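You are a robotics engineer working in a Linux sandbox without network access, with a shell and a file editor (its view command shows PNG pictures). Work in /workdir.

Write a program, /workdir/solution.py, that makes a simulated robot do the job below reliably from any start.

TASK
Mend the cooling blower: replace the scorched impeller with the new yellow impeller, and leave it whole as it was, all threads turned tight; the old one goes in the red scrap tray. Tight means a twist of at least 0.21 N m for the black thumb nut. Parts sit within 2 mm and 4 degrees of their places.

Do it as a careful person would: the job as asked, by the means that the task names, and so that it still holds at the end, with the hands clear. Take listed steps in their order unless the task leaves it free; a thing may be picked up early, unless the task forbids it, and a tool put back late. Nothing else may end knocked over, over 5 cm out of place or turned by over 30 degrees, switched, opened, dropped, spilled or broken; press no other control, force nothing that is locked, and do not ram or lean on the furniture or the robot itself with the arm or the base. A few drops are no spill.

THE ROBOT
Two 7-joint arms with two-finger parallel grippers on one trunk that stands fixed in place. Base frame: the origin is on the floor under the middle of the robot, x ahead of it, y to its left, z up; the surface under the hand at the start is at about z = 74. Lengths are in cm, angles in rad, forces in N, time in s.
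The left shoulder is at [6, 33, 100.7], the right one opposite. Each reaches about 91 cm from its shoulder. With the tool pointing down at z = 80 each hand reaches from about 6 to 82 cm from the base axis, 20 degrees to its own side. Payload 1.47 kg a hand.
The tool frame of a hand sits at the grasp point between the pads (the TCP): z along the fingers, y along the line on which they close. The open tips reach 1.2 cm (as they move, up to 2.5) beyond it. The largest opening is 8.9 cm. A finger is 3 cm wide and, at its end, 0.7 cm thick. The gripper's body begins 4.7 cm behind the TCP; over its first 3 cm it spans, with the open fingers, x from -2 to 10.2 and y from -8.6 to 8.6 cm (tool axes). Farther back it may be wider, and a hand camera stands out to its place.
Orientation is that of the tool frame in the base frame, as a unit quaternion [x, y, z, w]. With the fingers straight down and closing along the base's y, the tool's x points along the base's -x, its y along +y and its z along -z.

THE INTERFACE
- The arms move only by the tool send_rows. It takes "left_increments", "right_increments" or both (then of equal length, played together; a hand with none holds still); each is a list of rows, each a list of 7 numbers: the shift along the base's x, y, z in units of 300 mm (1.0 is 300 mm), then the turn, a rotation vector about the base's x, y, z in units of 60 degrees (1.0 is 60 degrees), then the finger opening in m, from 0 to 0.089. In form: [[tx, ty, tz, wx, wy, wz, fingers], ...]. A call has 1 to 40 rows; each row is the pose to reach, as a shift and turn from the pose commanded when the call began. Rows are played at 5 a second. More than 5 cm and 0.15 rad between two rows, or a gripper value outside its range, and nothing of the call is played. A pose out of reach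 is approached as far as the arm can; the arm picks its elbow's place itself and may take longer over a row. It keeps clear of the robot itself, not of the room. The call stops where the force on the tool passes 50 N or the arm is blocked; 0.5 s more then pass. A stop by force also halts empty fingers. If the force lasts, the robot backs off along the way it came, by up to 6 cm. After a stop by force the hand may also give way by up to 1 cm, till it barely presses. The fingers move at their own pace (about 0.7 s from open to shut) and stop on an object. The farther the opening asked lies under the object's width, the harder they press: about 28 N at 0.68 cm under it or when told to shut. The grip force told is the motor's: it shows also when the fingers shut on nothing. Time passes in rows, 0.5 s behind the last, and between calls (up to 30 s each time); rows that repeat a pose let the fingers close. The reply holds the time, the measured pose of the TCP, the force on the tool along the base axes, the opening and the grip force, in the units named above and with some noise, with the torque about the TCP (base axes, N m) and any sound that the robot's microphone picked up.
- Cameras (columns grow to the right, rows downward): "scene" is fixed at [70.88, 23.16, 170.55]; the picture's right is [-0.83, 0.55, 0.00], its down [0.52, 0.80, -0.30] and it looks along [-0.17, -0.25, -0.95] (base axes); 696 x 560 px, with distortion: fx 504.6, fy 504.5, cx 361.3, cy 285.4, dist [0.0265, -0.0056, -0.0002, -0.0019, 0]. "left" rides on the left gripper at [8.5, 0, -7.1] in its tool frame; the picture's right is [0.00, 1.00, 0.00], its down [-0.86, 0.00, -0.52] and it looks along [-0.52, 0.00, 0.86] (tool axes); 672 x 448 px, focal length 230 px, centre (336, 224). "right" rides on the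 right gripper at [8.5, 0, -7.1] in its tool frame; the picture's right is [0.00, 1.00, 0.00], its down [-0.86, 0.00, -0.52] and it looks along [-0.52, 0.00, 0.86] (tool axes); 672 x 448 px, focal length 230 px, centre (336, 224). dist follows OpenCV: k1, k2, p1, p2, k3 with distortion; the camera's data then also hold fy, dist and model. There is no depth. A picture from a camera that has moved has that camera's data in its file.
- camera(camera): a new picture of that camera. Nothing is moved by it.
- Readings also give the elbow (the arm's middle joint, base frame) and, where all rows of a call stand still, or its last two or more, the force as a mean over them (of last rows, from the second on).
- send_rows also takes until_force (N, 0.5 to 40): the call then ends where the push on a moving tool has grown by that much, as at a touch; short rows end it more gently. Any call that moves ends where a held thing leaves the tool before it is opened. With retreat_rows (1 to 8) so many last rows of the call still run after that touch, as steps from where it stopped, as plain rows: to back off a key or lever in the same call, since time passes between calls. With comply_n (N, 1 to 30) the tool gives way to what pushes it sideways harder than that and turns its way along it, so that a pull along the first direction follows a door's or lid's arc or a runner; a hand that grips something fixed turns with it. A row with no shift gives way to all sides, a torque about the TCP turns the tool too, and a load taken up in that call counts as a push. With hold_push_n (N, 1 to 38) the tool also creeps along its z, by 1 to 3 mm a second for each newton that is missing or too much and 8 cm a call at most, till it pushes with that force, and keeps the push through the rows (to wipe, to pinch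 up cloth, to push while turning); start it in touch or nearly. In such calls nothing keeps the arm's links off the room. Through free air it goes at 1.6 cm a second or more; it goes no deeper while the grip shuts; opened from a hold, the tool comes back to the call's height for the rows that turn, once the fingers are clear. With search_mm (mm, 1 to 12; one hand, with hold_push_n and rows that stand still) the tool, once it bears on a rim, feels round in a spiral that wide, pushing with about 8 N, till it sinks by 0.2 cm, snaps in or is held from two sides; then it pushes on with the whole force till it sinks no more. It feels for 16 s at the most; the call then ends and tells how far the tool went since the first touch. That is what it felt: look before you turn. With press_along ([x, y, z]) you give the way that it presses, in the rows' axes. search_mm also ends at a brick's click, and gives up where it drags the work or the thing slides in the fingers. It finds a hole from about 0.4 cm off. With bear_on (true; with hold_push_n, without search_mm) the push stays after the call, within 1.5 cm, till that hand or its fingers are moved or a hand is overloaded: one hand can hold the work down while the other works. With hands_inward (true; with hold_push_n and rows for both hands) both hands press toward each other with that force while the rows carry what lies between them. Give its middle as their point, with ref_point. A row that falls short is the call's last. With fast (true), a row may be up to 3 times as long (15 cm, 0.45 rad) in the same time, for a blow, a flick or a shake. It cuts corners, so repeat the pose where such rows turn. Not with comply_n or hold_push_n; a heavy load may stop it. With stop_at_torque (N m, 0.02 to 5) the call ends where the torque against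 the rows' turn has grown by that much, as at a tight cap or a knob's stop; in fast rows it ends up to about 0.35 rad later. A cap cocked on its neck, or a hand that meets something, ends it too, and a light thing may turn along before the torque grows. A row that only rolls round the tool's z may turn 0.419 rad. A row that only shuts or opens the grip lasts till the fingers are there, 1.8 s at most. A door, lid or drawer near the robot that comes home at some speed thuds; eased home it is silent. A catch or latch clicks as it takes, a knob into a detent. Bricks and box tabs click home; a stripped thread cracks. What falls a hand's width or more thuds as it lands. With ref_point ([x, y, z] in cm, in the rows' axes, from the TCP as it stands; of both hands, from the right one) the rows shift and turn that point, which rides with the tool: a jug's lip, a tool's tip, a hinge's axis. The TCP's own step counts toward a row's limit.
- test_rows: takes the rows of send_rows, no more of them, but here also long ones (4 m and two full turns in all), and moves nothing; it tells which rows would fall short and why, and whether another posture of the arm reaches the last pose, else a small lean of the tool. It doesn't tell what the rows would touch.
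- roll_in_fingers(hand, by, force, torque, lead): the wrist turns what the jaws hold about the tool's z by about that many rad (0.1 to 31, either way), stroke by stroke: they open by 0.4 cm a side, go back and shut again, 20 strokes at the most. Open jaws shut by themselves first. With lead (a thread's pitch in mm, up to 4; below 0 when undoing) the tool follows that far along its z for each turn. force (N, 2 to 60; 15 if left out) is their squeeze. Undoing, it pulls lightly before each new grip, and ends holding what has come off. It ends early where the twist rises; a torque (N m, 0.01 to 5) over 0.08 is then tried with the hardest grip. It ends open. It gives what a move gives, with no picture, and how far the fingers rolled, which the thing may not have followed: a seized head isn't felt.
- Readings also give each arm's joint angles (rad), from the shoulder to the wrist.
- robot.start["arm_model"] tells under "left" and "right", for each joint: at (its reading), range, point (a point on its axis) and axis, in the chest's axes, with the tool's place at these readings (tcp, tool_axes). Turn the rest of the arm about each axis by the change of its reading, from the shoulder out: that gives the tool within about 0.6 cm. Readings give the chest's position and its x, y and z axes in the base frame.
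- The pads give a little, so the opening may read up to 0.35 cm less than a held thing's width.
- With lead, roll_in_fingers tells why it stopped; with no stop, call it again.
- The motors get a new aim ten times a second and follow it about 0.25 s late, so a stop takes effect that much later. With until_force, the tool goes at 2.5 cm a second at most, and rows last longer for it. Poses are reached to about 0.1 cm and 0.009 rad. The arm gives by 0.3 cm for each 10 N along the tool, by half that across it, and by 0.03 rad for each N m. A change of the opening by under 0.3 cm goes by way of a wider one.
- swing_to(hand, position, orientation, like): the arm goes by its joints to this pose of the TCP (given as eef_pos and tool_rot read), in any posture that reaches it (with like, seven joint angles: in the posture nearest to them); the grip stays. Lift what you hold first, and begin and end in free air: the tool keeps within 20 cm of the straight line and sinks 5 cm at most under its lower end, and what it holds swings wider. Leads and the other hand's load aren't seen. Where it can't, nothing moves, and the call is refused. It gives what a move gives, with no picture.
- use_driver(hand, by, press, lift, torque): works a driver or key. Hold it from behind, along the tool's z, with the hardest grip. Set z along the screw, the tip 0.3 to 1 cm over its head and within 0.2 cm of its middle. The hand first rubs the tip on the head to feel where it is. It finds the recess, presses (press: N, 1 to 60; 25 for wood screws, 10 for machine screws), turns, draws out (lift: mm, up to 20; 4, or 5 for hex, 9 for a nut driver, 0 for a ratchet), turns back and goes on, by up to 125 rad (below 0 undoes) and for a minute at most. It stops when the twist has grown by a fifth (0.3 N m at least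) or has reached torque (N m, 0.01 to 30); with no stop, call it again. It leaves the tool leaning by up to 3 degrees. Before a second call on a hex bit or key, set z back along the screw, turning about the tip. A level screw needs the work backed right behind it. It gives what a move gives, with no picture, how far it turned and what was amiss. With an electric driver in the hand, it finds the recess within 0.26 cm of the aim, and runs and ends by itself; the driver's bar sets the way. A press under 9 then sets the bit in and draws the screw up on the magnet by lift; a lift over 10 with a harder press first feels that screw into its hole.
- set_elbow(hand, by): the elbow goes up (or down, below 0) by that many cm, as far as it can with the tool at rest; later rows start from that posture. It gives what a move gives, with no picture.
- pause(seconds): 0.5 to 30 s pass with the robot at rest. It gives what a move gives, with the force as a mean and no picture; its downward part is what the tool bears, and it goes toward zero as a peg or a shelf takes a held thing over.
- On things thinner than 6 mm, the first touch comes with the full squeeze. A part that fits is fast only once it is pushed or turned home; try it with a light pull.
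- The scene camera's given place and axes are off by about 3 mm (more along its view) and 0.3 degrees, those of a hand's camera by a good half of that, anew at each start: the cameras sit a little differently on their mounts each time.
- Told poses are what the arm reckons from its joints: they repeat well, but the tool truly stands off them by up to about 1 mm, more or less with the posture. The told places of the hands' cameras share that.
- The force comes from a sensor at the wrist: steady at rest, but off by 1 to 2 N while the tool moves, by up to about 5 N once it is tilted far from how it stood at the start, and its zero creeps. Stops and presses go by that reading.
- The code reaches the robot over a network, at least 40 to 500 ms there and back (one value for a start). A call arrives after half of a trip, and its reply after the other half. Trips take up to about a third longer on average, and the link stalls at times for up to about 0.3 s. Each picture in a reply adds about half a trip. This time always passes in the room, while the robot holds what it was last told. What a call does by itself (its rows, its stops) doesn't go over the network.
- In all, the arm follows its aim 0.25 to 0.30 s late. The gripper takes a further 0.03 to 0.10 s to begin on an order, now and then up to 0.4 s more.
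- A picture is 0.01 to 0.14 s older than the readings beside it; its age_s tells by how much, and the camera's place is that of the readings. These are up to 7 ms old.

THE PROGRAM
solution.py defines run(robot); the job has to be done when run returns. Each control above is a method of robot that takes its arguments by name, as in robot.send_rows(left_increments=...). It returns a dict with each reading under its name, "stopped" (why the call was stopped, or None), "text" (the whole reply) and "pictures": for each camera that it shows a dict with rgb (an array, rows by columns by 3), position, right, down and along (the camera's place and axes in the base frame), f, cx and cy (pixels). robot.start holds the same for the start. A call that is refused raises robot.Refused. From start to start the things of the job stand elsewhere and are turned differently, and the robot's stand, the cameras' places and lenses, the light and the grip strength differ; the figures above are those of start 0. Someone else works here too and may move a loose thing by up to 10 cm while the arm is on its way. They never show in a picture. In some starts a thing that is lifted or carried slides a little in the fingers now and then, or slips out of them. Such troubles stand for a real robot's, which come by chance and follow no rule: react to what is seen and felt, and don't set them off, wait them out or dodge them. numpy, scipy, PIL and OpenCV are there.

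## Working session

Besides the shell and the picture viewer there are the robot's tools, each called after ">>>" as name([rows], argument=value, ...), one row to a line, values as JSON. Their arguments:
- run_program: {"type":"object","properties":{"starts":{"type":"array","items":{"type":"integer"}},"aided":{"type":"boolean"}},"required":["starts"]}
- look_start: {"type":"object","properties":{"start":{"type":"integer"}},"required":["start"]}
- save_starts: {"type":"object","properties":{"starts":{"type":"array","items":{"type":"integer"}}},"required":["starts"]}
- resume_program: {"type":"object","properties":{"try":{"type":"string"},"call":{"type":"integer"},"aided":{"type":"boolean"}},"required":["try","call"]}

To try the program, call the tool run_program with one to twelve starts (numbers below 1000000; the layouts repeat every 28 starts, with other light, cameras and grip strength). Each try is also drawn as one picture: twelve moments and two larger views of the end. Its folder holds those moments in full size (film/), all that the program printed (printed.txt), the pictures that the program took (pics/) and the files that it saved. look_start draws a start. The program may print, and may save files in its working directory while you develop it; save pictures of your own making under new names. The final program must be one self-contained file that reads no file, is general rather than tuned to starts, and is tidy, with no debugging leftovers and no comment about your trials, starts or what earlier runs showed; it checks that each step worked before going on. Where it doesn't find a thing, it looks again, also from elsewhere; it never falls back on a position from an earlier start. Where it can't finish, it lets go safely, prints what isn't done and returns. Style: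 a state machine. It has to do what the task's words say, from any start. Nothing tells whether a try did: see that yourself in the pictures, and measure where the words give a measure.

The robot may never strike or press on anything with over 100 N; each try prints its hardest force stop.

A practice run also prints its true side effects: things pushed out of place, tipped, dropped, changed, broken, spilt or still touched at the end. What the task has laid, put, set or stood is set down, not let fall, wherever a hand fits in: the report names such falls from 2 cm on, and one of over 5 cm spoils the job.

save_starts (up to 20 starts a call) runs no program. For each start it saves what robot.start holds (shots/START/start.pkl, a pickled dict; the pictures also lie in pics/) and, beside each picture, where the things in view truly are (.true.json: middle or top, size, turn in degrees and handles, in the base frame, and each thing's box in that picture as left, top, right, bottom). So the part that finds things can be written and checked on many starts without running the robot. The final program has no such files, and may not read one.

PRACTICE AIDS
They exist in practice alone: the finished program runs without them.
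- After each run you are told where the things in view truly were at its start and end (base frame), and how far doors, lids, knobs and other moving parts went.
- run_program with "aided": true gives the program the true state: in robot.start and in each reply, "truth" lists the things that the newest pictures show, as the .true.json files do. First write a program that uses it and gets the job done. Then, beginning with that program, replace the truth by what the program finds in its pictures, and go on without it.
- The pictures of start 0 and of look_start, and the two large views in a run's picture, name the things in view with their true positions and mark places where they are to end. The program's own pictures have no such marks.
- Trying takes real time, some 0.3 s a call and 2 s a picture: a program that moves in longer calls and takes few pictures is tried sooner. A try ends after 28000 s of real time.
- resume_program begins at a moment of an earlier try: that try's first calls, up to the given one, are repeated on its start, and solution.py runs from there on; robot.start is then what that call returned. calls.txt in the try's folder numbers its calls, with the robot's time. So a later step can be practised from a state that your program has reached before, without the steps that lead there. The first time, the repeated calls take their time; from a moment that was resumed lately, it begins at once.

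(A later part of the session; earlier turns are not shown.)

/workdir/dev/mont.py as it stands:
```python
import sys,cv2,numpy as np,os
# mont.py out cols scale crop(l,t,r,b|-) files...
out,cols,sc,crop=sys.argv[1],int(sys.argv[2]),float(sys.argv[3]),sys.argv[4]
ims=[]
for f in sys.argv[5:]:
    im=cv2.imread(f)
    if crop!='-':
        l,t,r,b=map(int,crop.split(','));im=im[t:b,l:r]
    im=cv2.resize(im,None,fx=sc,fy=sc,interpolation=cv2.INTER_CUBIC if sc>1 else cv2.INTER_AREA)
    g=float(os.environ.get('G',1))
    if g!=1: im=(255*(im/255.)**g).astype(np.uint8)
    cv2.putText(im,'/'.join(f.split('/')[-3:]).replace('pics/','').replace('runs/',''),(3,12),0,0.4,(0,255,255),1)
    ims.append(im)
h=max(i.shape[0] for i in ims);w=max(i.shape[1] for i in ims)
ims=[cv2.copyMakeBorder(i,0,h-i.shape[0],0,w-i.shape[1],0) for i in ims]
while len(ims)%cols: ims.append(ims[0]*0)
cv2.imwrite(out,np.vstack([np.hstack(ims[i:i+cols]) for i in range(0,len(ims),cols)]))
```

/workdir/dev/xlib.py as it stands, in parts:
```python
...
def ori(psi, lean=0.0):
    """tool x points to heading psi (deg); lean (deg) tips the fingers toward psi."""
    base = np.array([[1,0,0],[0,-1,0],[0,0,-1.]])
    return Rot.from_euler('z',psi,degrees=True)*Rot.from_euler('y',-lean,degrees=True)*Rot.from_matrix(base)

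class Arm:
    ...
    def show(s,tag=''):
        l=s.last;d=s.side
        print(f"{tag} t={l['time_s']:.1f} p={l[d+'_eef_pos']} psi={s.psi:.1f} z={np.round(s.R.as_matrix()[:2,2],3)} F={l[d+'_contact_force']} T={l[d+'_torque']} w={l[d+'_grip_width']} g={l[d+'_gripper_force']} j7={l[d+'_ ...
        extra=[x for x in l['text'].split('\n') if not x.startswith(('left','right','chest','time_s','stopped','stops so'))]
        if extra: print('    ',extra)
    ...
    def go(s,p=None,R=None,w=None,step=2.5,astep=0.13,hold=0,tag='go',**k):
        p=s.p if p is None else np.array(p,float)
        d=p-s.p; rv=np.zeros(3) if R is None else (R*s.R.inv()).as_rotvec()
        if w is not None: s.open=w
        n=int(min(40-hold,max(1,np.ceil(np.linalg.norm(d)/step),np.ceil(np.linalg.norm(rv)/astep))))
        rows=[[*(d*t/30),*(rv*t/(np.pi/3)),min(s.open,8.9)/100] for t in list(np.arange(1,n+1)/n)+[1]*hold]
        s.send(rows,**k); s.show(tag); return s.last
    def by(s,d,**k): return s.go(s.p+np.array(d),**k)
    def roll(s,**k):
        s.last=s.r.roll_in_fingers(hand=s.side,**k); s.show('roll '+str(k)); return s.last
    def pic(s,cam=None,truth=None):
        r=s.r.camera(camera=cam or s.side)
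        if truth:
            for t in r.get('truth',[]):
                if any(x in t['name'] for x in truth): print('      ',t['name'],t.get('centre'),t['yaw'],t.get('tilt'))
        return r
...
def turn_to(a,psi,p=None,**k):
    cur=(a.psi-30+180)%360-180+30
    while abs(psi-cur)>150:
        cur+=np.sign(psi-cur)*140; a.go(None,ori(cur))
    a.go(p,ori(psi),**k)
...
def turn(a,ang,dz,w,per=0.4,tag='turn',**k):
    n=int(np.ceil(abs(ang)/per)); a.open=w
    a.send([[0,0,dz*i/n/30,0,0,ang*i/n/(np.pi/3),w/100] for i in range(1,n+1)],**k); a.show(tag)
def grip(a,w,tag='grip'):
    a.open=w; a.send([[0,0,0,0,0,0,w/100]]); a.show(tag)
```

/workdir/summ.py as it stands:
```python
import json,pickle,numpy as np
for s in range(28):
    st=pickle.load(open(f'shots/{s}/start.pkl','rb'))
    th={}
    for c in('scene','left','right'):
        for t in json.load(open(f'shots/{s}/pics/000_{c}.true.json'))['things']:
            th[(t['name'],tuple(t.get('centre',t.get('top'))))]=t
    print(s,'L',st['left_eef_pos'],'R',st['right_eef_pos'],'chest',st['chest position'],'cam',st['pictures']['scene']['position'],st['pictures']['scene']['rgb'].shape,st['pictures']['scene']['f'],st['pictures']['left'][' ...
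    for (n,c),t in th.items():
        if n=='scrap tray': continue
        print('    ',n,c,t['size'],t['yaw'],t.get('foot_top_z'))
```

```bash
cd /workdir; cut -c1-200 runs/005_start0/printed.txt | awk 'NR<18 || (NR>38 && NR<72)'; ls runs/005_start0/pics | grep png | xargs
```

```text
start t=522.5 p=[61.46, -2.96, 84.86] psi=142.4 z=[ 0.002 -0.007] F=[-0.4, 0.3, 0.5] T=[-0.03, -0.06, 0.0] w=4.17 g=0.1 j7=-1.452 el=[ 34. -35. 111.] stop=None
     ['taken']
[-0.264, 1.175, 1.337, 1.374, -1.136, 1.442, -1.452]
go t=525.7 p=[34.95, 45.04, 107.99] psi=179.9 z=[-0.    -0.002] F=[-0.2, 0.1, 0.0] T=[-0.03, -0.01, -0.01] w=8.89 g=0.0 j7=-2.983 el=[ -6.  48. 123.] stop=None
elbow t=527.5 p=[61.46, -3.01, 84.88] psi=142.3 z=[ 0.001 -0.004] F=[-0.5, 0.3, 0.3] T=[-0.03, -0.07, -0.01] w=4.17 g=0.0 j7=-1.913 el=[ 26. -24. 121.] stop=None
[0.367, 0.67, 0.175, 1.449, -0.131, 1.037, -1.913]
go t=531.9 p=[61.46, -2.92, 84.84] psi=2.5 z=[-0.002 -0.006] F=[-0.2, 0.2, 0.3] T=[-0.01, -0.03, -0.01] w=4.17 g=0.1 j7=0.346 el=[ 24. -20. 120.] stop=None
go t=534.3 p=[61.47, -3.0, 84.97] psi=-60.4 z=[0.004 0.002] F=[-0.3, 0.0, 0.4] T=[0.02, -0.05, 0.0] w=4.17 g=0.0 j7=1.361 el=[ 23. -18. 120.] stop=None
go t=535.1 p=[61.54, -3.06, 84.94] psi=-59.7 z=[0.004 0.002] F=[-0.6, 0.3, 0.4] T=[-0.03, -0.09, 0.0] w=4.17 g=0.0 j7=1.351 el=[ 23. -18. 120.] stop=None
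grip t=536.1 p=[61.49, -3.09, 84.94] psi=-59.7 z=[0.001 0.002] F=[0.2, 0.0, 0.3] T=[-0.02, -0.06, 0.02] w=2.77 g=10.7 j7=1.351 el=[ 23. -18. 120.] stop=None
turn t=538.7 p=[61.36, -2.96, 85.03] psi=156.9 z=[-0.006  0.001] F=[-3.3, 1.4, 0.9] T=[0.04, -0.04, -0.02] w=2.77 g=10.5 j7=-2.152 el=[ 27. -25. 120.] stop=None
open t=539.6 p=[61.54, -3.09, 85.03] psi=156.5 z=[ 0.001 -0.004] F=[-0.2, 0.2, 0.4] T=[-0.01, -0.03, 0.0] w=3.78 g=0.1 j7=-2.142 el=[ 27. -25. 120.] stop=None
back t=542.2 p=[61.52, -3.04, 85.0] psi=-59.9 z=[0.002 0.003] F=[-0.2, 0.2, 0.4] T=[-0.01, -0.03, 0.0] w=3.78 g=0.0 j7=1.353 el=[ 23. -18. 120.] stop=None
grip t=543.2 p=[61.46, -3.06, 85.03] psi=-59.6 z=[0.001 0.002] F=[-0.7, -0.1, 0.2] T=[-0.04, -0.04, 0.02] w=2.81 g=10.6 j7=1.347 el=[ 23. -18. 120.] stop=None
turn t=545.8 p=[61.38, -2.96, 85.1] psi=156.7 z=[-0.004 -0.001] F=[-2.7, 1.2, 0.6] T=[-0.01, -0.04, -0.01] w=2.81 g=10.7 j7=-2.145 el=[ 27. -25. 120.] stop=None
open t=547.3 p=[61.52, -3.07, 85.14] psi=156.2 z=[-0.004 -0.001] F=[-0.3, 0.3, 0.5] T=[-0.03, -0.04, 0.0] w=3.78 g=0.2 j7=-2.14 el=[ 27. -25. 120.] stop=None
back t=549.9 p=[61.52, -2.98, 85.1] psi=-59.7 z=[-0.001 -0.002] F=[-0.8, 0.1, 0.6] T=[0.0, -0.11, 0.0] w=3.78 g=0.2 j7=1.353 el=[ 23. -18. 120.] stop=None
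turn t=590.1 p=[61.39, -2.95, 85.6] psi=156.9 z=[-0.004 -0.001] F=[-2.9, 1.5, 0.8] T=[0.02, -0.03, -0.03] w=2.77 g=10.5 j7=-2.142 el=[ 27. -25. 120.] stop=None
open t=591.1 p=[61.55, -3.06, 85.59] psi=156.5 z=[-0.004  0.001] F=[-0.5, 0.4, 0.6] T=[-0.04, -0.07, 0.01] w=3.78 g=0.0 j7=-2.138 el=[ 27. -25. 120.] stop=None
back t=593.8 p=[61.49, -3.05, 85.56] psi=-59.7 z=[-0.002  0.001] F=[-0.2, 0.5, 0.1] T=[-0.06, -0.03, 0.01] w=3.78 g=0.0 j7=1.349 el=[ 23. -18. 120.] stop=None
grip t=594.8 p=[61.45, -3.04, 85.58] psi=-59.7 z=[-0.002  0.001] F=[-0.6, 0.1, 0.3] T=[-0.01, -0.05, 0.0] w=2.77 g=13.5 j7=1.349 el=[ 23. -18. 120.] stop=None
turn t=597.4 p=[61.38, -2.96, 85.65] psi=156.7 z=[-0.004 -0.001] F=[-3.1, 0.9, 0.9] T=[-0.01, -0.05, -0.03] w=2.77 g=13.2 j7=-2.138 el=[ 27. -25. 121.] stop=None
pull t=598.7 p=[61.39, -2.96, 85.65] psi=156.5 z=[-0.006  0.001] F=[-3.6, 1.2, 0.2] T=[0.02, 0.02, 0.01] w=2.77 g=13.2 j7=-2.135 el=[ 27. -25. 121.] stop=stopped in row 4 (right hand): the force on th
open t=599.7 p=[61.5, -3.03, 85.68] psi=156.5 z=[-0.006  0.001] F=[0.0, 0.7, 0.4] T=[-0.09, 0.0, 0.01] w=3.78 g=0.1 j7=-2.136 el=[ 27. -25. 121.] stop=None
back t=602.6 p=[61.55, -3.07, 85.64] psi=-59.9 z=[ 0.002 -0.001] F=[-0.2, 0.5, 0.4] T=[-0.05, -0.03, 0.0] w=3.78 g=0.1 j7=1.368 el=[ 23. -18. 120.] stop=None
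grip t=604.5 p=[61.47, -3.06, 85.61] psi=-59.9 z=[ 0. -0.] F=[-0.3, 0.8, 0.2] T=[-0.06, -0.09, -0.02] w=2.81 g=13.1 j7=1.368 el=[ 23. -18. 120.] stop=None
turn t=607.9 p=[61.46, -3.02, 85.76] psi=156.5 z=[0. 0.] F=[-1.0, 0.7, 0.4] T=[-0.03, -0.01, 0.01] w=2.81 g=13.4 j7=-2.124 el=[ 27. -25. 121.] stop=None
pull t=609.5 p=[61.48, -3.01, 86.21] psi=156.3 z=[0. 0.] F=[-0.4, 0.3, 0.1] T=[-0.02, -0.05, -0.01] w=2.81 g=13.2 j7=-2.124 el=[ 27. -25. 121.] stop=None
       black thumb nut [61.6, -3.0, 84.3] -3.0 2
       black thumb nut [49.3, 8.2, 74.9] -144.0 9
       black thumb nut [44.8, 2.7, 75.1] -30.0 0
go t=611.4 p=[61.56, -3.08, 90.23] psi=156.3 z=[0. 0.] F=[-0.4, 0.2, 0.1] T=[-0.01, -0.05, 0.0] w=2.81 g=13.4 j7=-2.133 el=[ 26. -26. 122.] stop=None
go t=613.9 p=[61.57, -3.04, 90.3] psi=90.0 z=[0.    0.003] F=[0.1, -0.1, 0.1] T=[0.05, 0.0, 0.0] w=2.81 g=13.0 j7=-1.044 el=[ 25. -24. 122.] stop=None
go t=616.8 p=[37.95, 10.95, 90.26] psi=90.0 z=[0.    0.003] F=[-0.3, 0.3, 0.4] T=[-0.03, -0.03, 0.0] w=2.81 g=13.9 j7=-0.579 el=[ 15. -23. 127.] stop=None
go t=618.6 p=[38.03, 11.03, 77.7] psi=90.0 z=[0.    0.003] F=[-0.3, 0.1, 0.0] T=[0.0, -0.05, 0.0] w=2.81 g=13.3 j7=-0.536 el=[ 19. -19. 124.] stop=None
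touch t=620.5 p=[38.01, 11.04, 76.66] psi=90.0 z=[0.    0.003] F=[-0.1, 0.6, 0.6] T=[-0.05, -0.02, 0.0] w=2.81 g=13.6 j7=-0.531 el=[ 19. -19. 123.] stop=stopped in row 7 (right hand): the force on the
go t=621.8 p=[38.0, 11.04, 76.65] psi=90.0 z=[0.    0.003] F=[-0.2, 0.7, 0.6] T=[-0.09, -0.03, 0.0] w=4.49 g=0.0 j7=-0.531 el=[ 19. -19. 123.] stop=None
go t=622.7 p=[38.0, 11.0, 81.62] psi=90.2 z=[-0.001  0.001] F=[-0.6, 0.1, 0.5] T=[-0.01, -0.08, 0.0] w=4.49 g=0.0 j7=-0.548 el=[ 18. -20. 125.] stop=None
       yellow impeller [76.4, 5.2, 75.6] 87.0 0
       blower cover [57.0, 11.4, 76.2] 179.0 7
       black thumb nut [38.1, 11.1, 74.7] -69.0 0
       black thumb nut [49.3, 8.2, 74.9] -144.0 9
       black thumb nut [44.8, 2.7, 75.1] -30.0 0
       scorched impeller [61.5, -3.0, 80.6] -180.0 0
go t=624.2 p=[37.98, 10.96, 90.01] psi=90.0 z=[0.    0.003] F=[0.0, 0.6, 0.4] T=[-0.07, -0.02, -0.02] w=4.49 g=0.1 j7=-0.572 el=[ 16. -23. 127.] stop=None
go t=627.1 p=[61.58, -2.98, 90.03] psi=90.0 z=[-0.001  0.004] F=[-0.4, 0.6, 0.4] T=[-0.07, -0.07, 0.0] w=3.2 g=0.1 j7=-1.037 el=[ 25. -24. 122.] stop=None
go t=629.2 p=[61.43, -2.84, 84.99] psi=90.0 z=[0.    0.003] F=[0.1, 0.2, 0.7] T=[-0.01, 0.01, 0.0] w=3.2 g=0.1 j7=-1.028 el=[ 26. -24. 121.] stop=None
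touch blades t=631.9 p=[61.44, -2.86, 83.45] psi=90.0 z=[-0.001  0.001] F=[-0.4, 0.2, 1.5] T=[-0.04, -0.02, 0.0] w=3.2 g=0.8 j7=-1.025 el=[ 26. -23. 120.] stop=stopped in row 10 (right hand): the forc
go t=633.5 p=[61.46, -3.0, 83.66] psi=90.0 z=[0.    0.003] F=[-0.1, 0.3, 0.5] T=[-0.02, -0.01, 0.0] w=3.2 g=0.1 j7=-1.028 el=[ 26. -24. 120.] stop=None
grip t=634.4 p=[61.46, -2.99, 83.67] psi=90.0 z=[0.    0.003] F=[0.0, 0.4, 0.2] T=[-0.04, -0.01, 0.0] w=1.79 g=27.8 j7=-1.028 el=[ 26. -24. 120.] stop=None
124_right.png 172_right.png 181_right.png 184_right.png 186_right.png 190_right.png 192_right.png 199_right.png 202_right.png 204_right.png 206_right.png 208_scene.png 211_left.png 213_left.png 215_left.png
```

```bash
cd /workdir; P=runs/005_start0/pics; G=0.7 python3 dev/mont.py /tmp/a.png 3 1.6 150,90,540,350 $P/181_right.png $P/184_right.png $P/186_right.png $P/192_right.png $P/199_right.png $P/202_right.png $P/206_right.png $P/213_left.png $P/215_left.png
```

```text
(no output)
```

View /tmp/a.png

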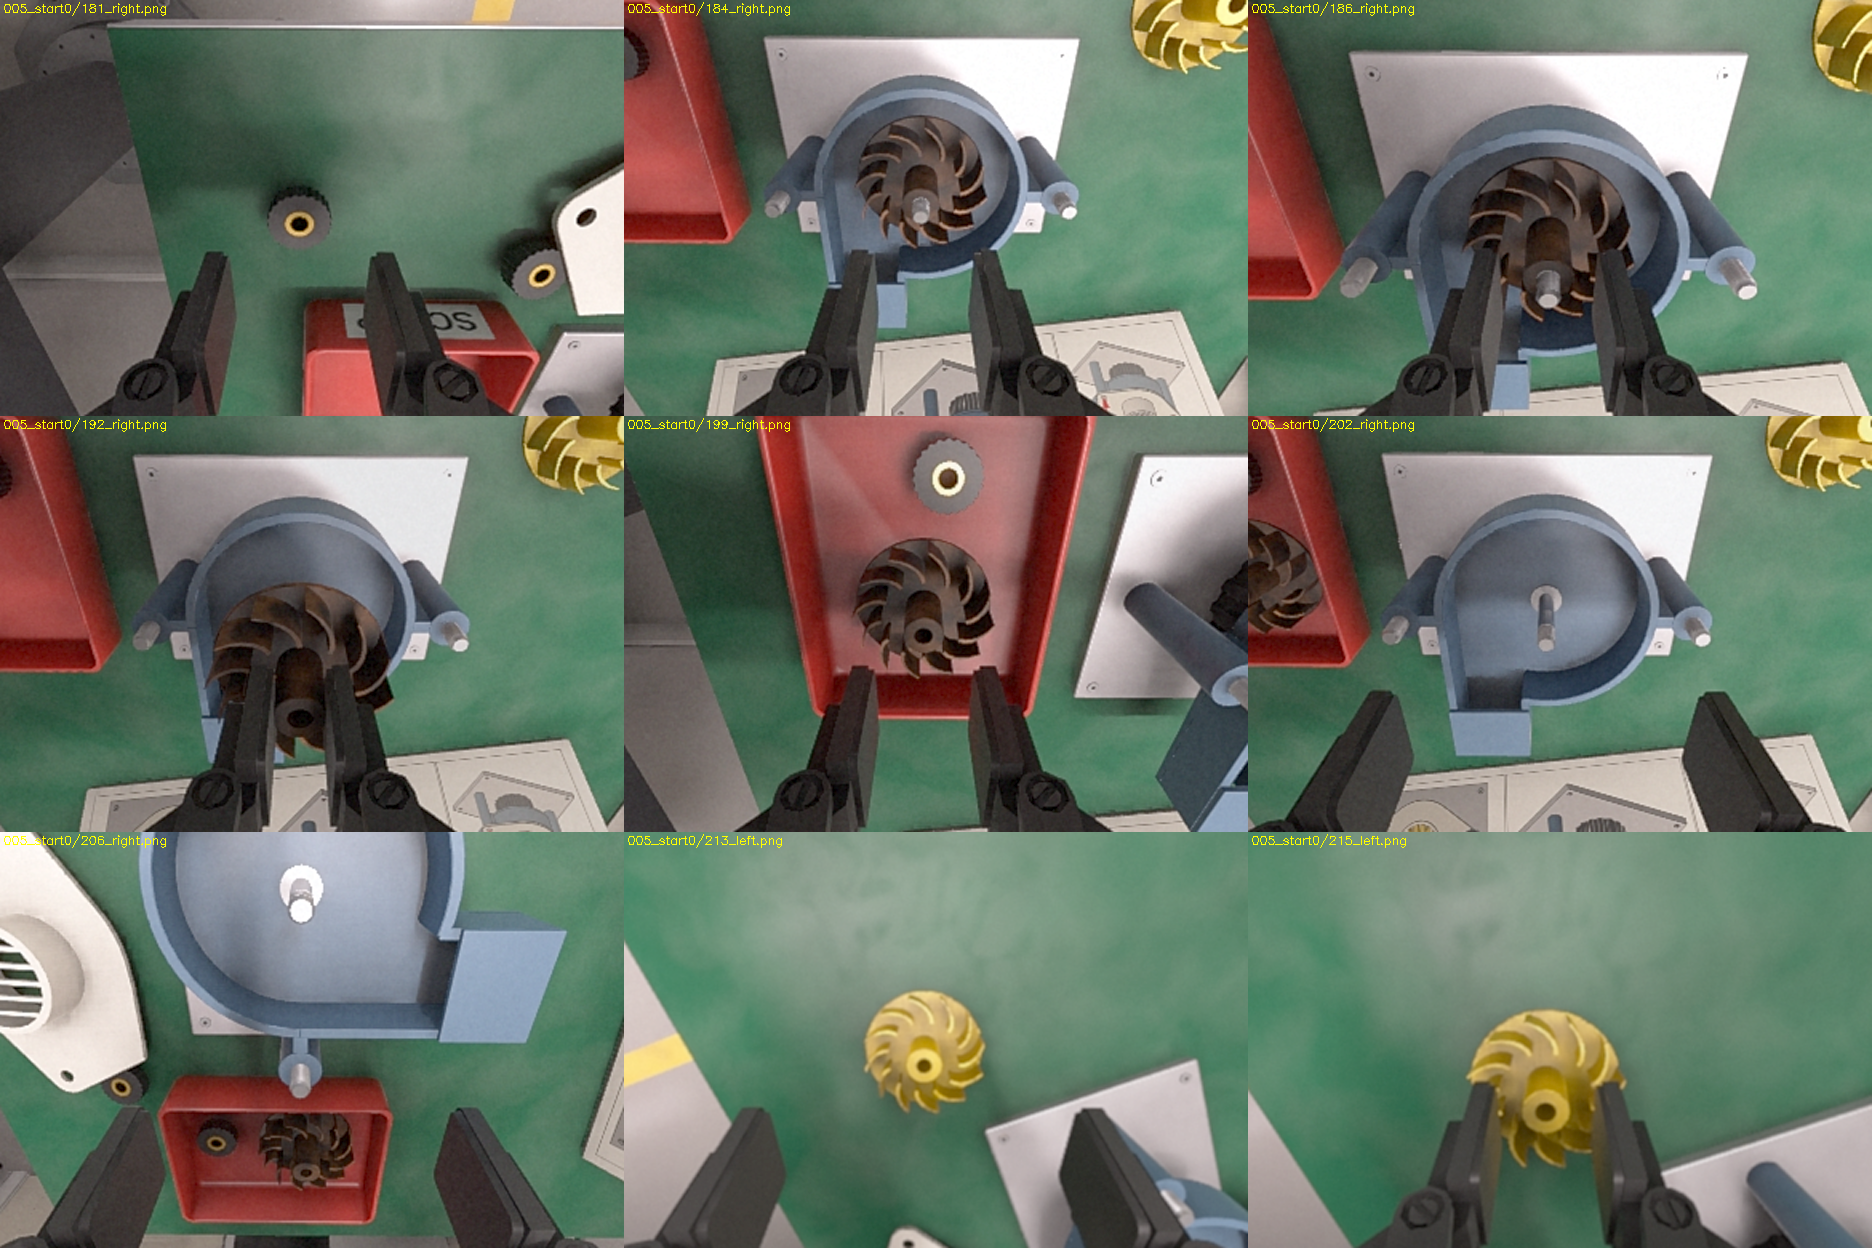

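```bash
cd /workdir; tail -1 runs/005_start0/calls.txt
cat > dev/e4.py <<'E'
def run(robot):
    a=Arm(robot,'right'); l=Arm(robot,'left')
    R=ori(-21,15); g=np.array([-0.6,0,2.52]); off=R.apply(g)
    def at(x,y,z): return np.array([x,y,z])-off
    l.go(at(76.4,5.2,79),R,w=3.2); l.go(at(76.4,5.2,76.4),R,step=0.5,until_force=4); l.go(at(76.4,5.2,76.4),R); grip(l,0); l.pic(truth=['yellow'])
    l.by([0,0,10]); l.go(at(61.5,-3,86.4),R); l.pic(truth=['yellow'])
    for dx in (0.35,0.25,0.18,0.12,0.06,0):
        l.go(at(61.5+dx,-3,86.2),R,tag='-'); l.go(at(61.5+dx,-3,86.0),R,tag='-')
        l.by([0,0,-1.5],step=0.1,until_force=3,tag=f'try {dx}')
        if not l.last['stopped']: break
        l.by([0,0,0.6],tag='-')
    l.by([0,0,-4],step=0.2,until_force=6,tag='seat'); l.pic(truth=['yellow'])
    grip(l,3.2); l.by([0,0,6]); l.pic(truth=['yellow']); l.go([35,45,108],ori(-21))
    a.last=l.last
    a.go([38.1,11.1,90],ori(60),w=4.2); a.go([38.1,11.1,78]); a.go([38.1,11.1,76.75]); grip(a,2.2); a.pic(truth=['thumb'])
    a.by([0,0,11]); a.go([61.5,-3,87],ori(150)); a.pic(truth=['thumb'])
    for dx in (0.35,0.25,0.18,0.12,0.06,0):
        a.go([61.5+dx,-3,86.5],ori(150),tag='-'); a.go([61.5+dx,-3,86.4],ori(150),tag='-')
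        a.by([0,0,-1.5],step=0.1,until_force=3,tag=f'try {dx}')
        if dx: a.by([0,0,0.6],tag='-')
    a.pic(truth=['thumb'])
    a.by([0,0,-0.1],tag='press')
    for i in range(14):
        if i: grip(a,2.4,'-')
        turn(a,-3.77,-0.075,2.4 if i else 2.2,stop_at_torque=0.1)
        if i in (0,1): a.pic(truth=['thumb'])
        if a.last['stopped']: break
        grip(a,3.8,'-')
        turn(a,3.77,0,3.8,tag='-')
    a.last=robot.pause(seconds=0.5); a.show('pause'); a.pic(truth=['thumb','yellow'])
    grip(a,3.8); turn_to(a,100); grip(a,0)
    for i in range(12):
        turn(a,-0.05,0,0,tag='step')
    a.pic(truth=['thumb','yellow'])
    grip(a,3.8); a.pic(truth=['thumb','yellow'])
    grip(a,0)
    for i in range(8):
        turn(a,0.04,0,0,tag='unstep')
    a.pic(truth=['thumb','yellow'])
    grip(a,3.8)
    a.roll(by=6,force=15,lead=1.25,torque=0.3); a.pic(truth=['thumb','yellow'])
E
cat dev/xlib.py dev/e4.py > solution.py
```

```text
189 664.2 s camera
```

>>> resume_program(try="005_start0", call=189, aided=true)

```text
start 0: the program ran to its end; ended at 839 s after 111 calls; force stops 0; side effects: new impeller is still touched; picture: runs/006_start0/film.png
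truly, at the start (base frame, cm): yellow impeller middle [76.4, 5.2, 75.6], turned 87.0 degrees; blower cover middle [61.5, -3.1, 82.9], turned 180.0 degrees; black thumb nut middle [61.5, -3.0, 82.9], turned 180.0 degrees; black thumb nut middle [68.3, -3.0, 82.5], turned 180.0 degrees; black thumb nut middle [54.7, -3.0, 82.5], turned 180.0 degrees; scorched impeller middle [61.5, -3.0, 80.6], turned 180.0 degrees; scrap tray top [43.8, -1.5, 74.4], turned 180.0 degrees; red scrap tray middle [43.8, -1.5, 75.8], turned 180.0 degrees; leaflet middle [64.5, -29.5, 87.3], turned -173.0 degrees
truly, at the end (base frame, cm): yellow impeller middle [59.0, -0.6, 82.4], turned -86.0 degrees; blower cover middle [57.0, 11.4, 76.2], turned 179.0 degrees; black thumb nut middle [61.5, -3.0, 83.5], turned 106.0 degrees; black thumb nut middle [49.3, 8.2, 74.9], turned -144.0 degrees; black thumb nut middle [44.8, 2.7, 75.1], turned -30.0 degrees; scorched impeller middle [43.9, -3.5, 76.0], turned -180.0 degrees; scrap tray top [43.8, -1.5, 74.4], turned 180.0 degrees; red scrap tray middle [43.8, -1.5, 75.8], turned 180.0 degrees; leaflet middle [64.4, -30.5, 87.3], turned -171.0 degrees; red stop collar middle [97.5, -2.0, 77.4], turned 180.0 degrees; knurled cap nut middle [97.5, -8.0, 76.6], turned 180.0 degrees; red stop collar middle [97.5, 4.0, 77.4], turned 180.0 degrees; black staking punch middle [97.5, -14.0, 77.6], turned 180.0 degrees; brass anvil bush middle [97.5, 10.0, 75.4], turned 180.0 degrees
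. -23. 121.] stop=None
       yellow impeller [59.2, -0.5, 82.2] -124.0 118
       black thumb nut [61.5, -3.0, 83.6] 101.0 0
       black thumb nut [49.3, 8.2, 74.9] -144.0 9
       black thumb nut [44.8, 2.7, 75.1] -30.0 0
grip t=777.3 p=[61.3, -3.38, 85.85] psi=66.0 z=[-0.005  0.004] F=[-2.7, -2.0, 3.4] T=[-0.08, -0.03, 0.01] w=2.77 g=28.6 j7=-0.642 el=[ 25. -23. 121.] stop=None
unstep t=778.1 p=[61.31, -3.38, 85.85] psi=68.0 z=[-0.004 -0.001] F=[-6.6, -5.6, 6.6] T=[-0.13, 0.26, -0.06] w=2.77 g=28.1 j7=-0.674 el=[ 25. -23. 121.] stop=None
unstep t=778.9 p=[61.32, -3.38, 85.85] psi=70.0 z=[-0.003  0.   ] F=[-6.2, -5.7, 6.5] T=[-0.06, 0.28, -0.07] w=2.77 g=28.4 j7=-0.707 el=[ 25. -23. 121.] stop=None
unstep t=779.7 p=[61.33, -3.39, 85.85] psi=72.4 z=[-0.001  0.002] F=[-6.9, -5.7, 7.8] T=[-0.07, 0.3, -0.06] w=2.77 g=28.2 j7=-0.744 el=[ 26. -24. 121.] stop=None
unstep t=780.5 p=[61.35, -3.39, 85.85] psi=74.6 z=[-0.002  0.003] F=[-5.7, -5.3, 6.1] T=[-0.04, 0.34, -0.05] w=2.77 g=27.5 j7=-0.78 el=[ 26. -24. 121.] stop=None
unstep t=781.3 p=[61.35, -3.36, 85.84] psi=76.8 z=[-0.001  0.002] F=[-4.3, -5.3, 5.8] T=[-0.05, 0.32, -0.12] w=2.77 g=28.0 j7=-0.815 el=[ 26. -24. 121.] stop=None
unstep t=782.1 p=[61.37, -3.36, 85.84] psi=79.3 z=[0.    0.003] F=[-5.3, -5.9, 7.2] T=[-0.07, 0.32, -0.12] w=2.77 g=28.0 j7=-0.855 el=[ 26. -24. 121.] stop=None
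unstep t=782.9 p=[61.39, -3.36, 85.84] psi=81.6 z=[-0.001  0.002] F=[-5.8, -5.7, 6.9] T=[-0.23, 0.08, -0.06] w=2.77 g=27.4 j7=-0.894 el=[ 26. -24. 121.] stop=None
unstep t=783.7 p=[61.4, -3.37, 85.84] psi=83.7 z=[-0.001  0.004] F=[-5.7, -5.9, 7.4] T=[-0.23, 0.14, -0.05] w=2.77 g=27.9 j7=-0.929 el=[ 26. -24. 121.] stop=None
       yellow impeller [59.1, -0.8, 82.3] -121.0 117
       black thumb nut [61.5, -3.0, 83.6] 118.0 0
       black thumb nut [49.3, 8.2, 74.9] -144.0 9
       black thumb nut [44.8, 2.7, 75.1] -30.0 0
grip t=785.2 p=[61.42, -3.41, 85.93] psi=83.7 z=[-0.001  0.004] F=[1.1, -0.6, 2.0] T=[-0.01, -0.03, -0.01] w=3.74 g=0.0 j7=-0.927 el=[ 26. -24. 121.] stop=None
roll {'by': 6, 'force': 15, 'lead': 1.25, 'torque': 0.3} t=838.6 p=[61.42, -3.04, 86.4] psi=75.2 z=[ 0.016 -0.001] F=[0.6, -1.7, 1.8] T=[0.0, -0.05, 0.02] w=4.21 g=0.0 j7=-0.737 el=[ 26. -24. 121.] stop=None
     ['fingers rolled: 6.004', 'strokes: 7']
       yellow impeller [59.0, -0.6, 82.4] -86.0 120
       black thumb nut [61.5, -3.0, 83.5] 106.0 0
       black thumb nut [49.3, 8.2, 74.9] -144.0 9
       black thumb nut [44.8, 2.7, 75.1] -30.0 0
```

```bash
cd /workdir; grep -v "^- \|^go\|49.3, 8.2\|44.8, 2.7" runs/006_start0/printed.txt | sed 's/ j7=.*stop=/ stop=/' | cut -c1-200 | head -60
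```

```text
grip t=668.4 p=[76.34, 5.26, 78.91] psi=-20.6 z=[ 0.237 -0.091] F=[0.2, -0.2, -0.8] T=[0.0, 0.03, 0.01] w=1.79 g=28.0 stop=None
       yellow impeller [76.4, 5.2, 75.6] 87.0 0
       yellow impeller [63.0, -2.3, 85.8] 86.0 0
try 0.35 t=676.8 p=[62.91, -2.29, 88.14] psi=-21.1 z=[ 0.239 -0.095] F=[0.3, -0.4, -0.8] T=[0.02, 0.0, 0.02] w=1.79 g=27.8 stop=stopped in row 13 (left hand): the force on the tool changed by as much 
try 0.25 t=681.8 p=[62.85, -2.26, 88.14] psi=-21.1 z=[ 0.239 -0.095] F=[0.5, -0.3, -0.5] T=[0.0, 0.03, 0.01] w=1.79 g=27.9 stop=stopped in row 10 (left hand): the force on the tool changed by as much 
try 0.18 t=686.8 p=[62.85, -2.24, 88.13] psi=-21.1 z=[ 0.239 -0.095] F=[0.5, -0.7, -0.4] T=[0.08, 0.04, 0.02] w=1.79 g=27.9 stop=stopped in row 11 (left hand): the force on the tool changed by as much
try 0.12 t=691.6 p=[62.87, -2.24, 88.14] psi=-21.1 z=[ 0.237 -0.094] F=[0.4, -0.4, -0.3] T=[0.03, 0.01, 0.01] w=1.79 g=28.1 stop=stopped in row 10 (left hand): the force on the tool changed by as much
try 0.06 t=696.4 p=[62.85, -2.23, 88.15] psi=-21.1 z=[ 0.239 -0.095] F=[0.2, -0.5, -0.3] T=[0.02, 0.0, 0.02] w=1.79 g=27.5 stop=stopped in row 9 (left hand): the force on the tool changed by as much a
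try 0 t=701.3 p=[62.86, -2.22, 88.11] psi=-21.1 z=[ 0.237 -0.094] F=[0.4, -0.4, -0.4] T=[0.02, 0.0, 0.01] w=1.79 g=27.6 stop=stopped in row 10 (left hand): the force on the tool changed by as much as 
seat t=704.4 p=[62.95, -2.21, 88.04] psi=-21.0 z=[ 0.241 -0.101] F=[0.2, -0.6, -0.3] T=[0.04, -0.02, 0.02] w=1.79 g=27.9 stop=stopped in row 9 (left hand): the force on the tool changed by as much as 
       yellow impeller [62.9, -2.2, 84.8] 85.0 6
grip t=705.5 p=[62.8, -2.26, 88.06] psi=-21.0 z=[ 0.246 -0.094] F=[0.3, -0.8, -0.1] T=[0.07, 0.02, 0.04] w=3.2 g=0.0 stop=None
       yellow impeller [64.7, -3.2, 82.2] 85.0 87
grip t=719.0 p=[38.03, 11.12, 76.71] psi=60.2 z=[ 0.002 -0.003] F=[-0.1, 0.5, 0.6] T=[-0.05, -0.01, 0.0] w=2.81 g=16.6 stop=None
       black thumb nut [38.1, 11.1, 74.8] -69.0 1
       black thumb nut [61.7, -3.1, 85.1] 21.0 1
try 0.35 t=727.3 p=[61.73, -2.91, 86.13] psi=150.2 z=[-0.002  0.001] F=[-1.3, 1.0, 1.4] T=[-0.08, -0.01, 0.01] w=2.81 g=16.2 stop=stopped in row 6 (right hand): the force on the tool changed by as muc
try 0.25 t=731.6 p=[61.78, -2.96, 86.12] psi=150.1 z=[-0.002  0.001] F=[-0.7, 0.6, 0.9] T=[-0.05, -0.03, 0.0] w=2.81 g=16.1 stop=stopped in row 6 (right hand): the force on the tool changed by as much
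try 0.18 t=735.8 p=[61.6, -2.96, 86.03] psi=149.6 z=[-0.002  0.001] F=[-1.1, 0.9, 1.4] T=[-0.04, -0.04, 0.02] w=2.81 g=16.7 stop=stopped in row 6 (right hand): the force on the tool changed by as much
try 0.12 t=740.3 p=[61.54, -2.9, 85.91] psi=150.2 z=[-0.002  0.001] F=[-1.2, 0.7, 0.8] T=[-0.02, -0.04, 0.02] w=2.81 g=16.7 stop=stopped in row 8 (right hand): the force on the tool changed by as much
try 0.06 t=744.6 p=[61.62, -3.0, 86.08] psi=149.7 z=[-0.002  0.001] F=[-0.6, 0.5, 1.2] T=[-0.03, 0.0, 0.0] w=2.77 g=16.2 stop=stopped in row 7 (right hand): the force on the tool changed by as much as
try 0 t=749.3 p=[61.4, -2.99, 85.79] psi=149.9 z=[-0.007  0.004] F=[-2.7, 1.3, 1.2] T=[-0.03, -0.01, 0.01] w=2.77 g=16.3 stop=stopped in row 9 (right hand): the force on the tool changed by as much as
       black thumb nut [61.5, -3.0, 83.9] 21.0 1
press t=750.2 p=[61.41, -2.99, 85.74] psi=149.9 z=[-0.007  0.006] F=[-3.2, 1.1, 2.1] T=[-0.01, -0.02, 0.02] w=2.77 g=16.2 stop=None
turn t=753.5 p=[61.48, -3.09, 85.55] psi=-66.0 z=[-0.001 -0.002] F=[-1.6, 0.9, -2.1] T=[-0.04, -0.07, 0.09] w=2.77 g=16.4 stop=None
       black thumb nut [61.5, -3.0, 83.6] 166.0 0
turn t=759.5 p=[61.57, -3.35, 85.59] psi=109.0 z=[-0.001 -0.002] F=[-0.3, -2.7, 1.3] T=[-0.2, -0.03, 0.0] w=2.81 g=13.4 stop=stopped in row 4 (right hand): the torque grew by the amount asked; the com
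       black thumb nut [61.5, -3.0, 83.6] 136.0 0
pause t=760.7 p=[61.57, -3.35, 85.59] psi=108.8 z=[-0.001 -0.002] F=[-0.5, -3.2, 1.2] T=[-0.2, 0.01, 0.01] w=2.81 g=13.1 stop=None
       yellow impeller [59.2, -0.8, 82.0] -124.0 114
       black thumb nut [61.5, -3.0, 83.6] 135.0 0
grip t=762.2 p=[61.59, -3.35, 85.62] psi=108.8 z=[ 0.    -0.003] F=[0.5, 0.3, 1.0] T=[-0.05, -0.07, 0.0] w=3.78 g=0.1 stop=None
grip t=764.4 p=[61.5, -3.31, 85.77] psi=100.1 z=[0. 0.] F=[-0.7, -3.2, 3.5] T=[-0.14, 0.08, 0.04] w=2.73 g=28.0 stop=None
step t=765.1 p=[61.48, -3.32, 85.77] psi=97.3 z=[-0.     0.003] F=[-2.3, -4.4, 5.2] T=[-0.21, 0.17, 0.1] w=2.73 g=28.0 stop=None
step t=765.9 p=[61.47, -3.32, 85.76] psi=94.6 z=[-0.003  0.003] F=[-2.6, -3.9, 5.1] T=[-0.24, 0.17, 0.16] w=2.73 g=27.5 stop=None
step t=766.7 p=[61.45, -3.32, 85.77] psi=91.6 z=[-0.     0.003] F=[-1.9, -3.6, 4.6] T=[-0.12, 0.32, 0.13] w=2.73 g=27.8 stop=None
step t=767.5 p=[61.44, -3.36, 85.77] psi=88.9 z=[-0.001  0.004] F=[-2.5, -4.1, 4.8] T=[-0.2, 0.13, 0.13] w=2.73 g=28.2 stop=None
step t=768.3 p=[61.42, -3.36, 85.77] psi=85.8 z=[-0.001  0.004] F=[-2.6, -4.3, 4.9] T=[-0.17, 0.14, 0.16] w=2.73 g=28.6 stop=None
step t=769.1 p=[61.41, -3.35, 85.77] psi=83.4 z=[-0.003  0.003] F=[-3.4, -4.4, 5.2] T=[-0.12, 0.14, 0.16] w=2.77 g=28.1 stop=None
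step t=769.9 p=[61.39, -3.36, 85.78] psi=80.2 z=[0.    0.003] F=[-2.1, -4.1, 4.8] T=[-0.08, 0.35, 0.15] w=2.77 g=27.8 stop=None
step t=770.7 p=[61.37, -3.32, 85.78] psi=77.6 z=[0.    0.003] F=[-3.7, -4.2, 5.0] T=[-0.02, 0.22, 0.16] w=2.77 g=28.0 stop=None
step t=771.5 p=[61.35, -3.31, 85.77] psi=74.7 z=[-0.004  0.002] F=[-4.1, -4.2, 5.4] T=[-0.04, 0.3, 0.15] w=2.77 g=27.9 stop=None
step t=772.5 p=[61.34, -3.31, 85.77] psi=71.7 z=[-0.004  0.005] F=[-5.5, -5.3, 6.5] T=[-0.08, 0.35, 0.15] w=2.77 g=27.3 stop=None
step t=773.3 p=[61.33, -3.31, 85.77] psi=68.9 z=[-0.005  0.004] F=[-5.2, -5.6, 6.0] T=[-0.1, 0.35, 0.27] w=2.77 g=28.4 stop=None
step t=774.1 p=[61.32, -3.3, 85.77] psi=66.1 z=[-0.005  0.004] F=[-4.6, -5.4, 4.9] T=[0.0, 0.33, 0.19] w=2.77 g=27.6 stop=None
       yellow impeller [59.3, -0.5, 82.1] -124.0 117
       black thumb nut [61.5, -3.0, 83.6] 100.0 0
grip t=776.0 p=[61.47, -3.5, 85.73] psi=66.0 z=[-0.005  0.004] F=[2.4, -1.6, -0.2] T=[-0.03, -0.12, -0.02] w=3.71 g=0.1 stop=None
       yellow impeller [59.2, -0.5, 82.2] -124.0 118
       black thumb nut [61.5, -3.0, 83.6] 101.0 0
grip t=777.3 p=[61.3, -3.38, 85.85] psi=66.0 z=[-0.005  0.004] F=[-2.7, -2.0, 3.4] T=[-0.08, -0.03, 0.01] w=2.77 g=28.6 stop=None
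unstep t=778.1 p=[61.31, -3.38, 85.85] psi=68.0 z=[-0.004 -0.001] F=[-6.6, -5.6, 6.6] T=[-0.13, 0.26, -0.06] w=2.77 g=28.1 stop=None
unstep t=778.9 p=[61.32, -3.38, 85.85] psi=70.0 z=[-0.003  0.   ] F=[-6.2, -5.7, 6.5] T=[-0.06, 0.28, -0.07] w=2.77 g=28.4 stop=None
unstep t=779.7 p=[61.33, -3.39, 85.85] psi=72.4 z=[-0.001  0.002] F=[-6.9, -5.7, 7.8] T=[-0.07, 0.3, -0.06] w=2.77 g=28.2 stop=None
unstep t=780.5 p=[61.35, -3.39, 85.85] psi=74.6 z=[-0.002  0.003] F=[-5.7, -5.3, 6.1] T=[-0.04, 0.34, -0.05] w=2.77 g=27.5 stop=None
unstep t=781.3 p=[61.35, -3.36, 85.84] psi=76.8 z=[-0.001  0.002] F=[-4.3, -5.3, 5.8] T=[-0.05, 0.32, -0.12] w=2.77 g=28.0 stop=None
unstep t=782.1 p=[61.37, -3.36, 85.84] psi=79.3 z=[0.    0.003] F=[-5.3, -5.9, 7.2] T=[-0.07, 0.32, -0.12] w=2.77 g=28.0 stop=None
unstep t=782.9 p=[61.39, -3.36, 85.84] psi=81.6 z=[-0.001  0.002] F=[-5.8, -5.7, 6.9] T=[-0.23, 0.08, -0.06] w=2.77 g=27.4 stop=None
unstep t=783.7 p=[61.4, -3.37, 85.84] psi=83.7 z=[-0.001  0.004] F=[-5.7, -5.9, 7.4] T=[-0.23, 0.14, -0.05] w=2.77 g=27.9 stop=None
       yellow impeller [59.1, -0.8, 82.3] -121.0 117
```

```bash
cd /workdir
cat > dev/v0.py <<'E'
import json,cv2,numpy as np
def load(f):
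    p=json.load(open(f.replace('.png','.json')))
    p={k:(np.array(v) if isinstance(v,list) else v) for k,v in p.items()}
    p['rgb']=cv2.imread(f)[:,:,::-1].copy(); return p
def project(p,P):
    d=P-p['position']; z=d@p['along']; x=d@p['right']/z; y=d@p['down']/z
    if 'dist' in p:
        k1,k2,p1,p2,k3=p['dist']; r=x*x+y*y; g=1+k1*r+k2*r*r+k3*r**3
        x,y=x*g+2*p1*x*y+p2*(r+2*x*x),y*g+p1*(r+2*y*y)+2*p2*x*y
    return np.stack([p['f']*x+p['cx'],p.get('fy',p['f'])*y+p['cy']],-1)
def rect(p,c,half,z,res,grid=0):
    n=int(half/res); s=np.arange(-n,n+1)*res
    X,Y=np.meshgrid(c[0]+s,c[1]-s); uv=project(p,np.stack([X,Y,X*0+z],-1)).astype(np.float32)
    im=cv2.remap(p['rgb'],uv[...,0],uv[...,1],cv2.INTER_CUBIC)[:,:,::-1].copy()
    if grid:
        o=im.copy()
        for g in np.arange(-int(half/grid),int(half/grid)+1):
            k=int(round(n+g*grid/res)); col=(0,0,255) if g%5==0 else (255,0,255)
            cv2.line(o,(k,0),(k,2*n),col,1); cv2.line(o,(0,k),(2*n,k),col,1)
        im=cv2.addWeighted(im,0.65,o,0.35,0)
    return im
E
cat > /tmp/t.py <<'E'
import sys; sys.path.insert(0,'dev')
from v0 import *
a=load('runs/004_start0/pics/099_right.png'); b=load('runs/005_start0/pics/202_right.png'); c=load('runs/003_start0/pics/002_right.png')
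ims=[rect(a,(61.5,-3),10,81.8,1/30,1),rect(b,(61.5,-3),10,81.4,1/30,1),rect(c,(61.5,-3),10,74.4,1/30,1)]
d=load('runs/003_start0/pics/007_right.png'); e=load('runs/005_start0/pics/215_left.png')
ims2=[rect(d,(68.3,-3),2,83.28,1/150,0.2),rect(e,(76.4,5.2),2,77.2,1/150,0.2),rect(c,(61.5,-3),50,74,1/6,5)]
cv2.imwrite('/tmp/a.png',np.vstack([np.hstack(ims),np.hstack(ims2)]))
E
python3 /tmp/t.py
```

```text
(no output)
```

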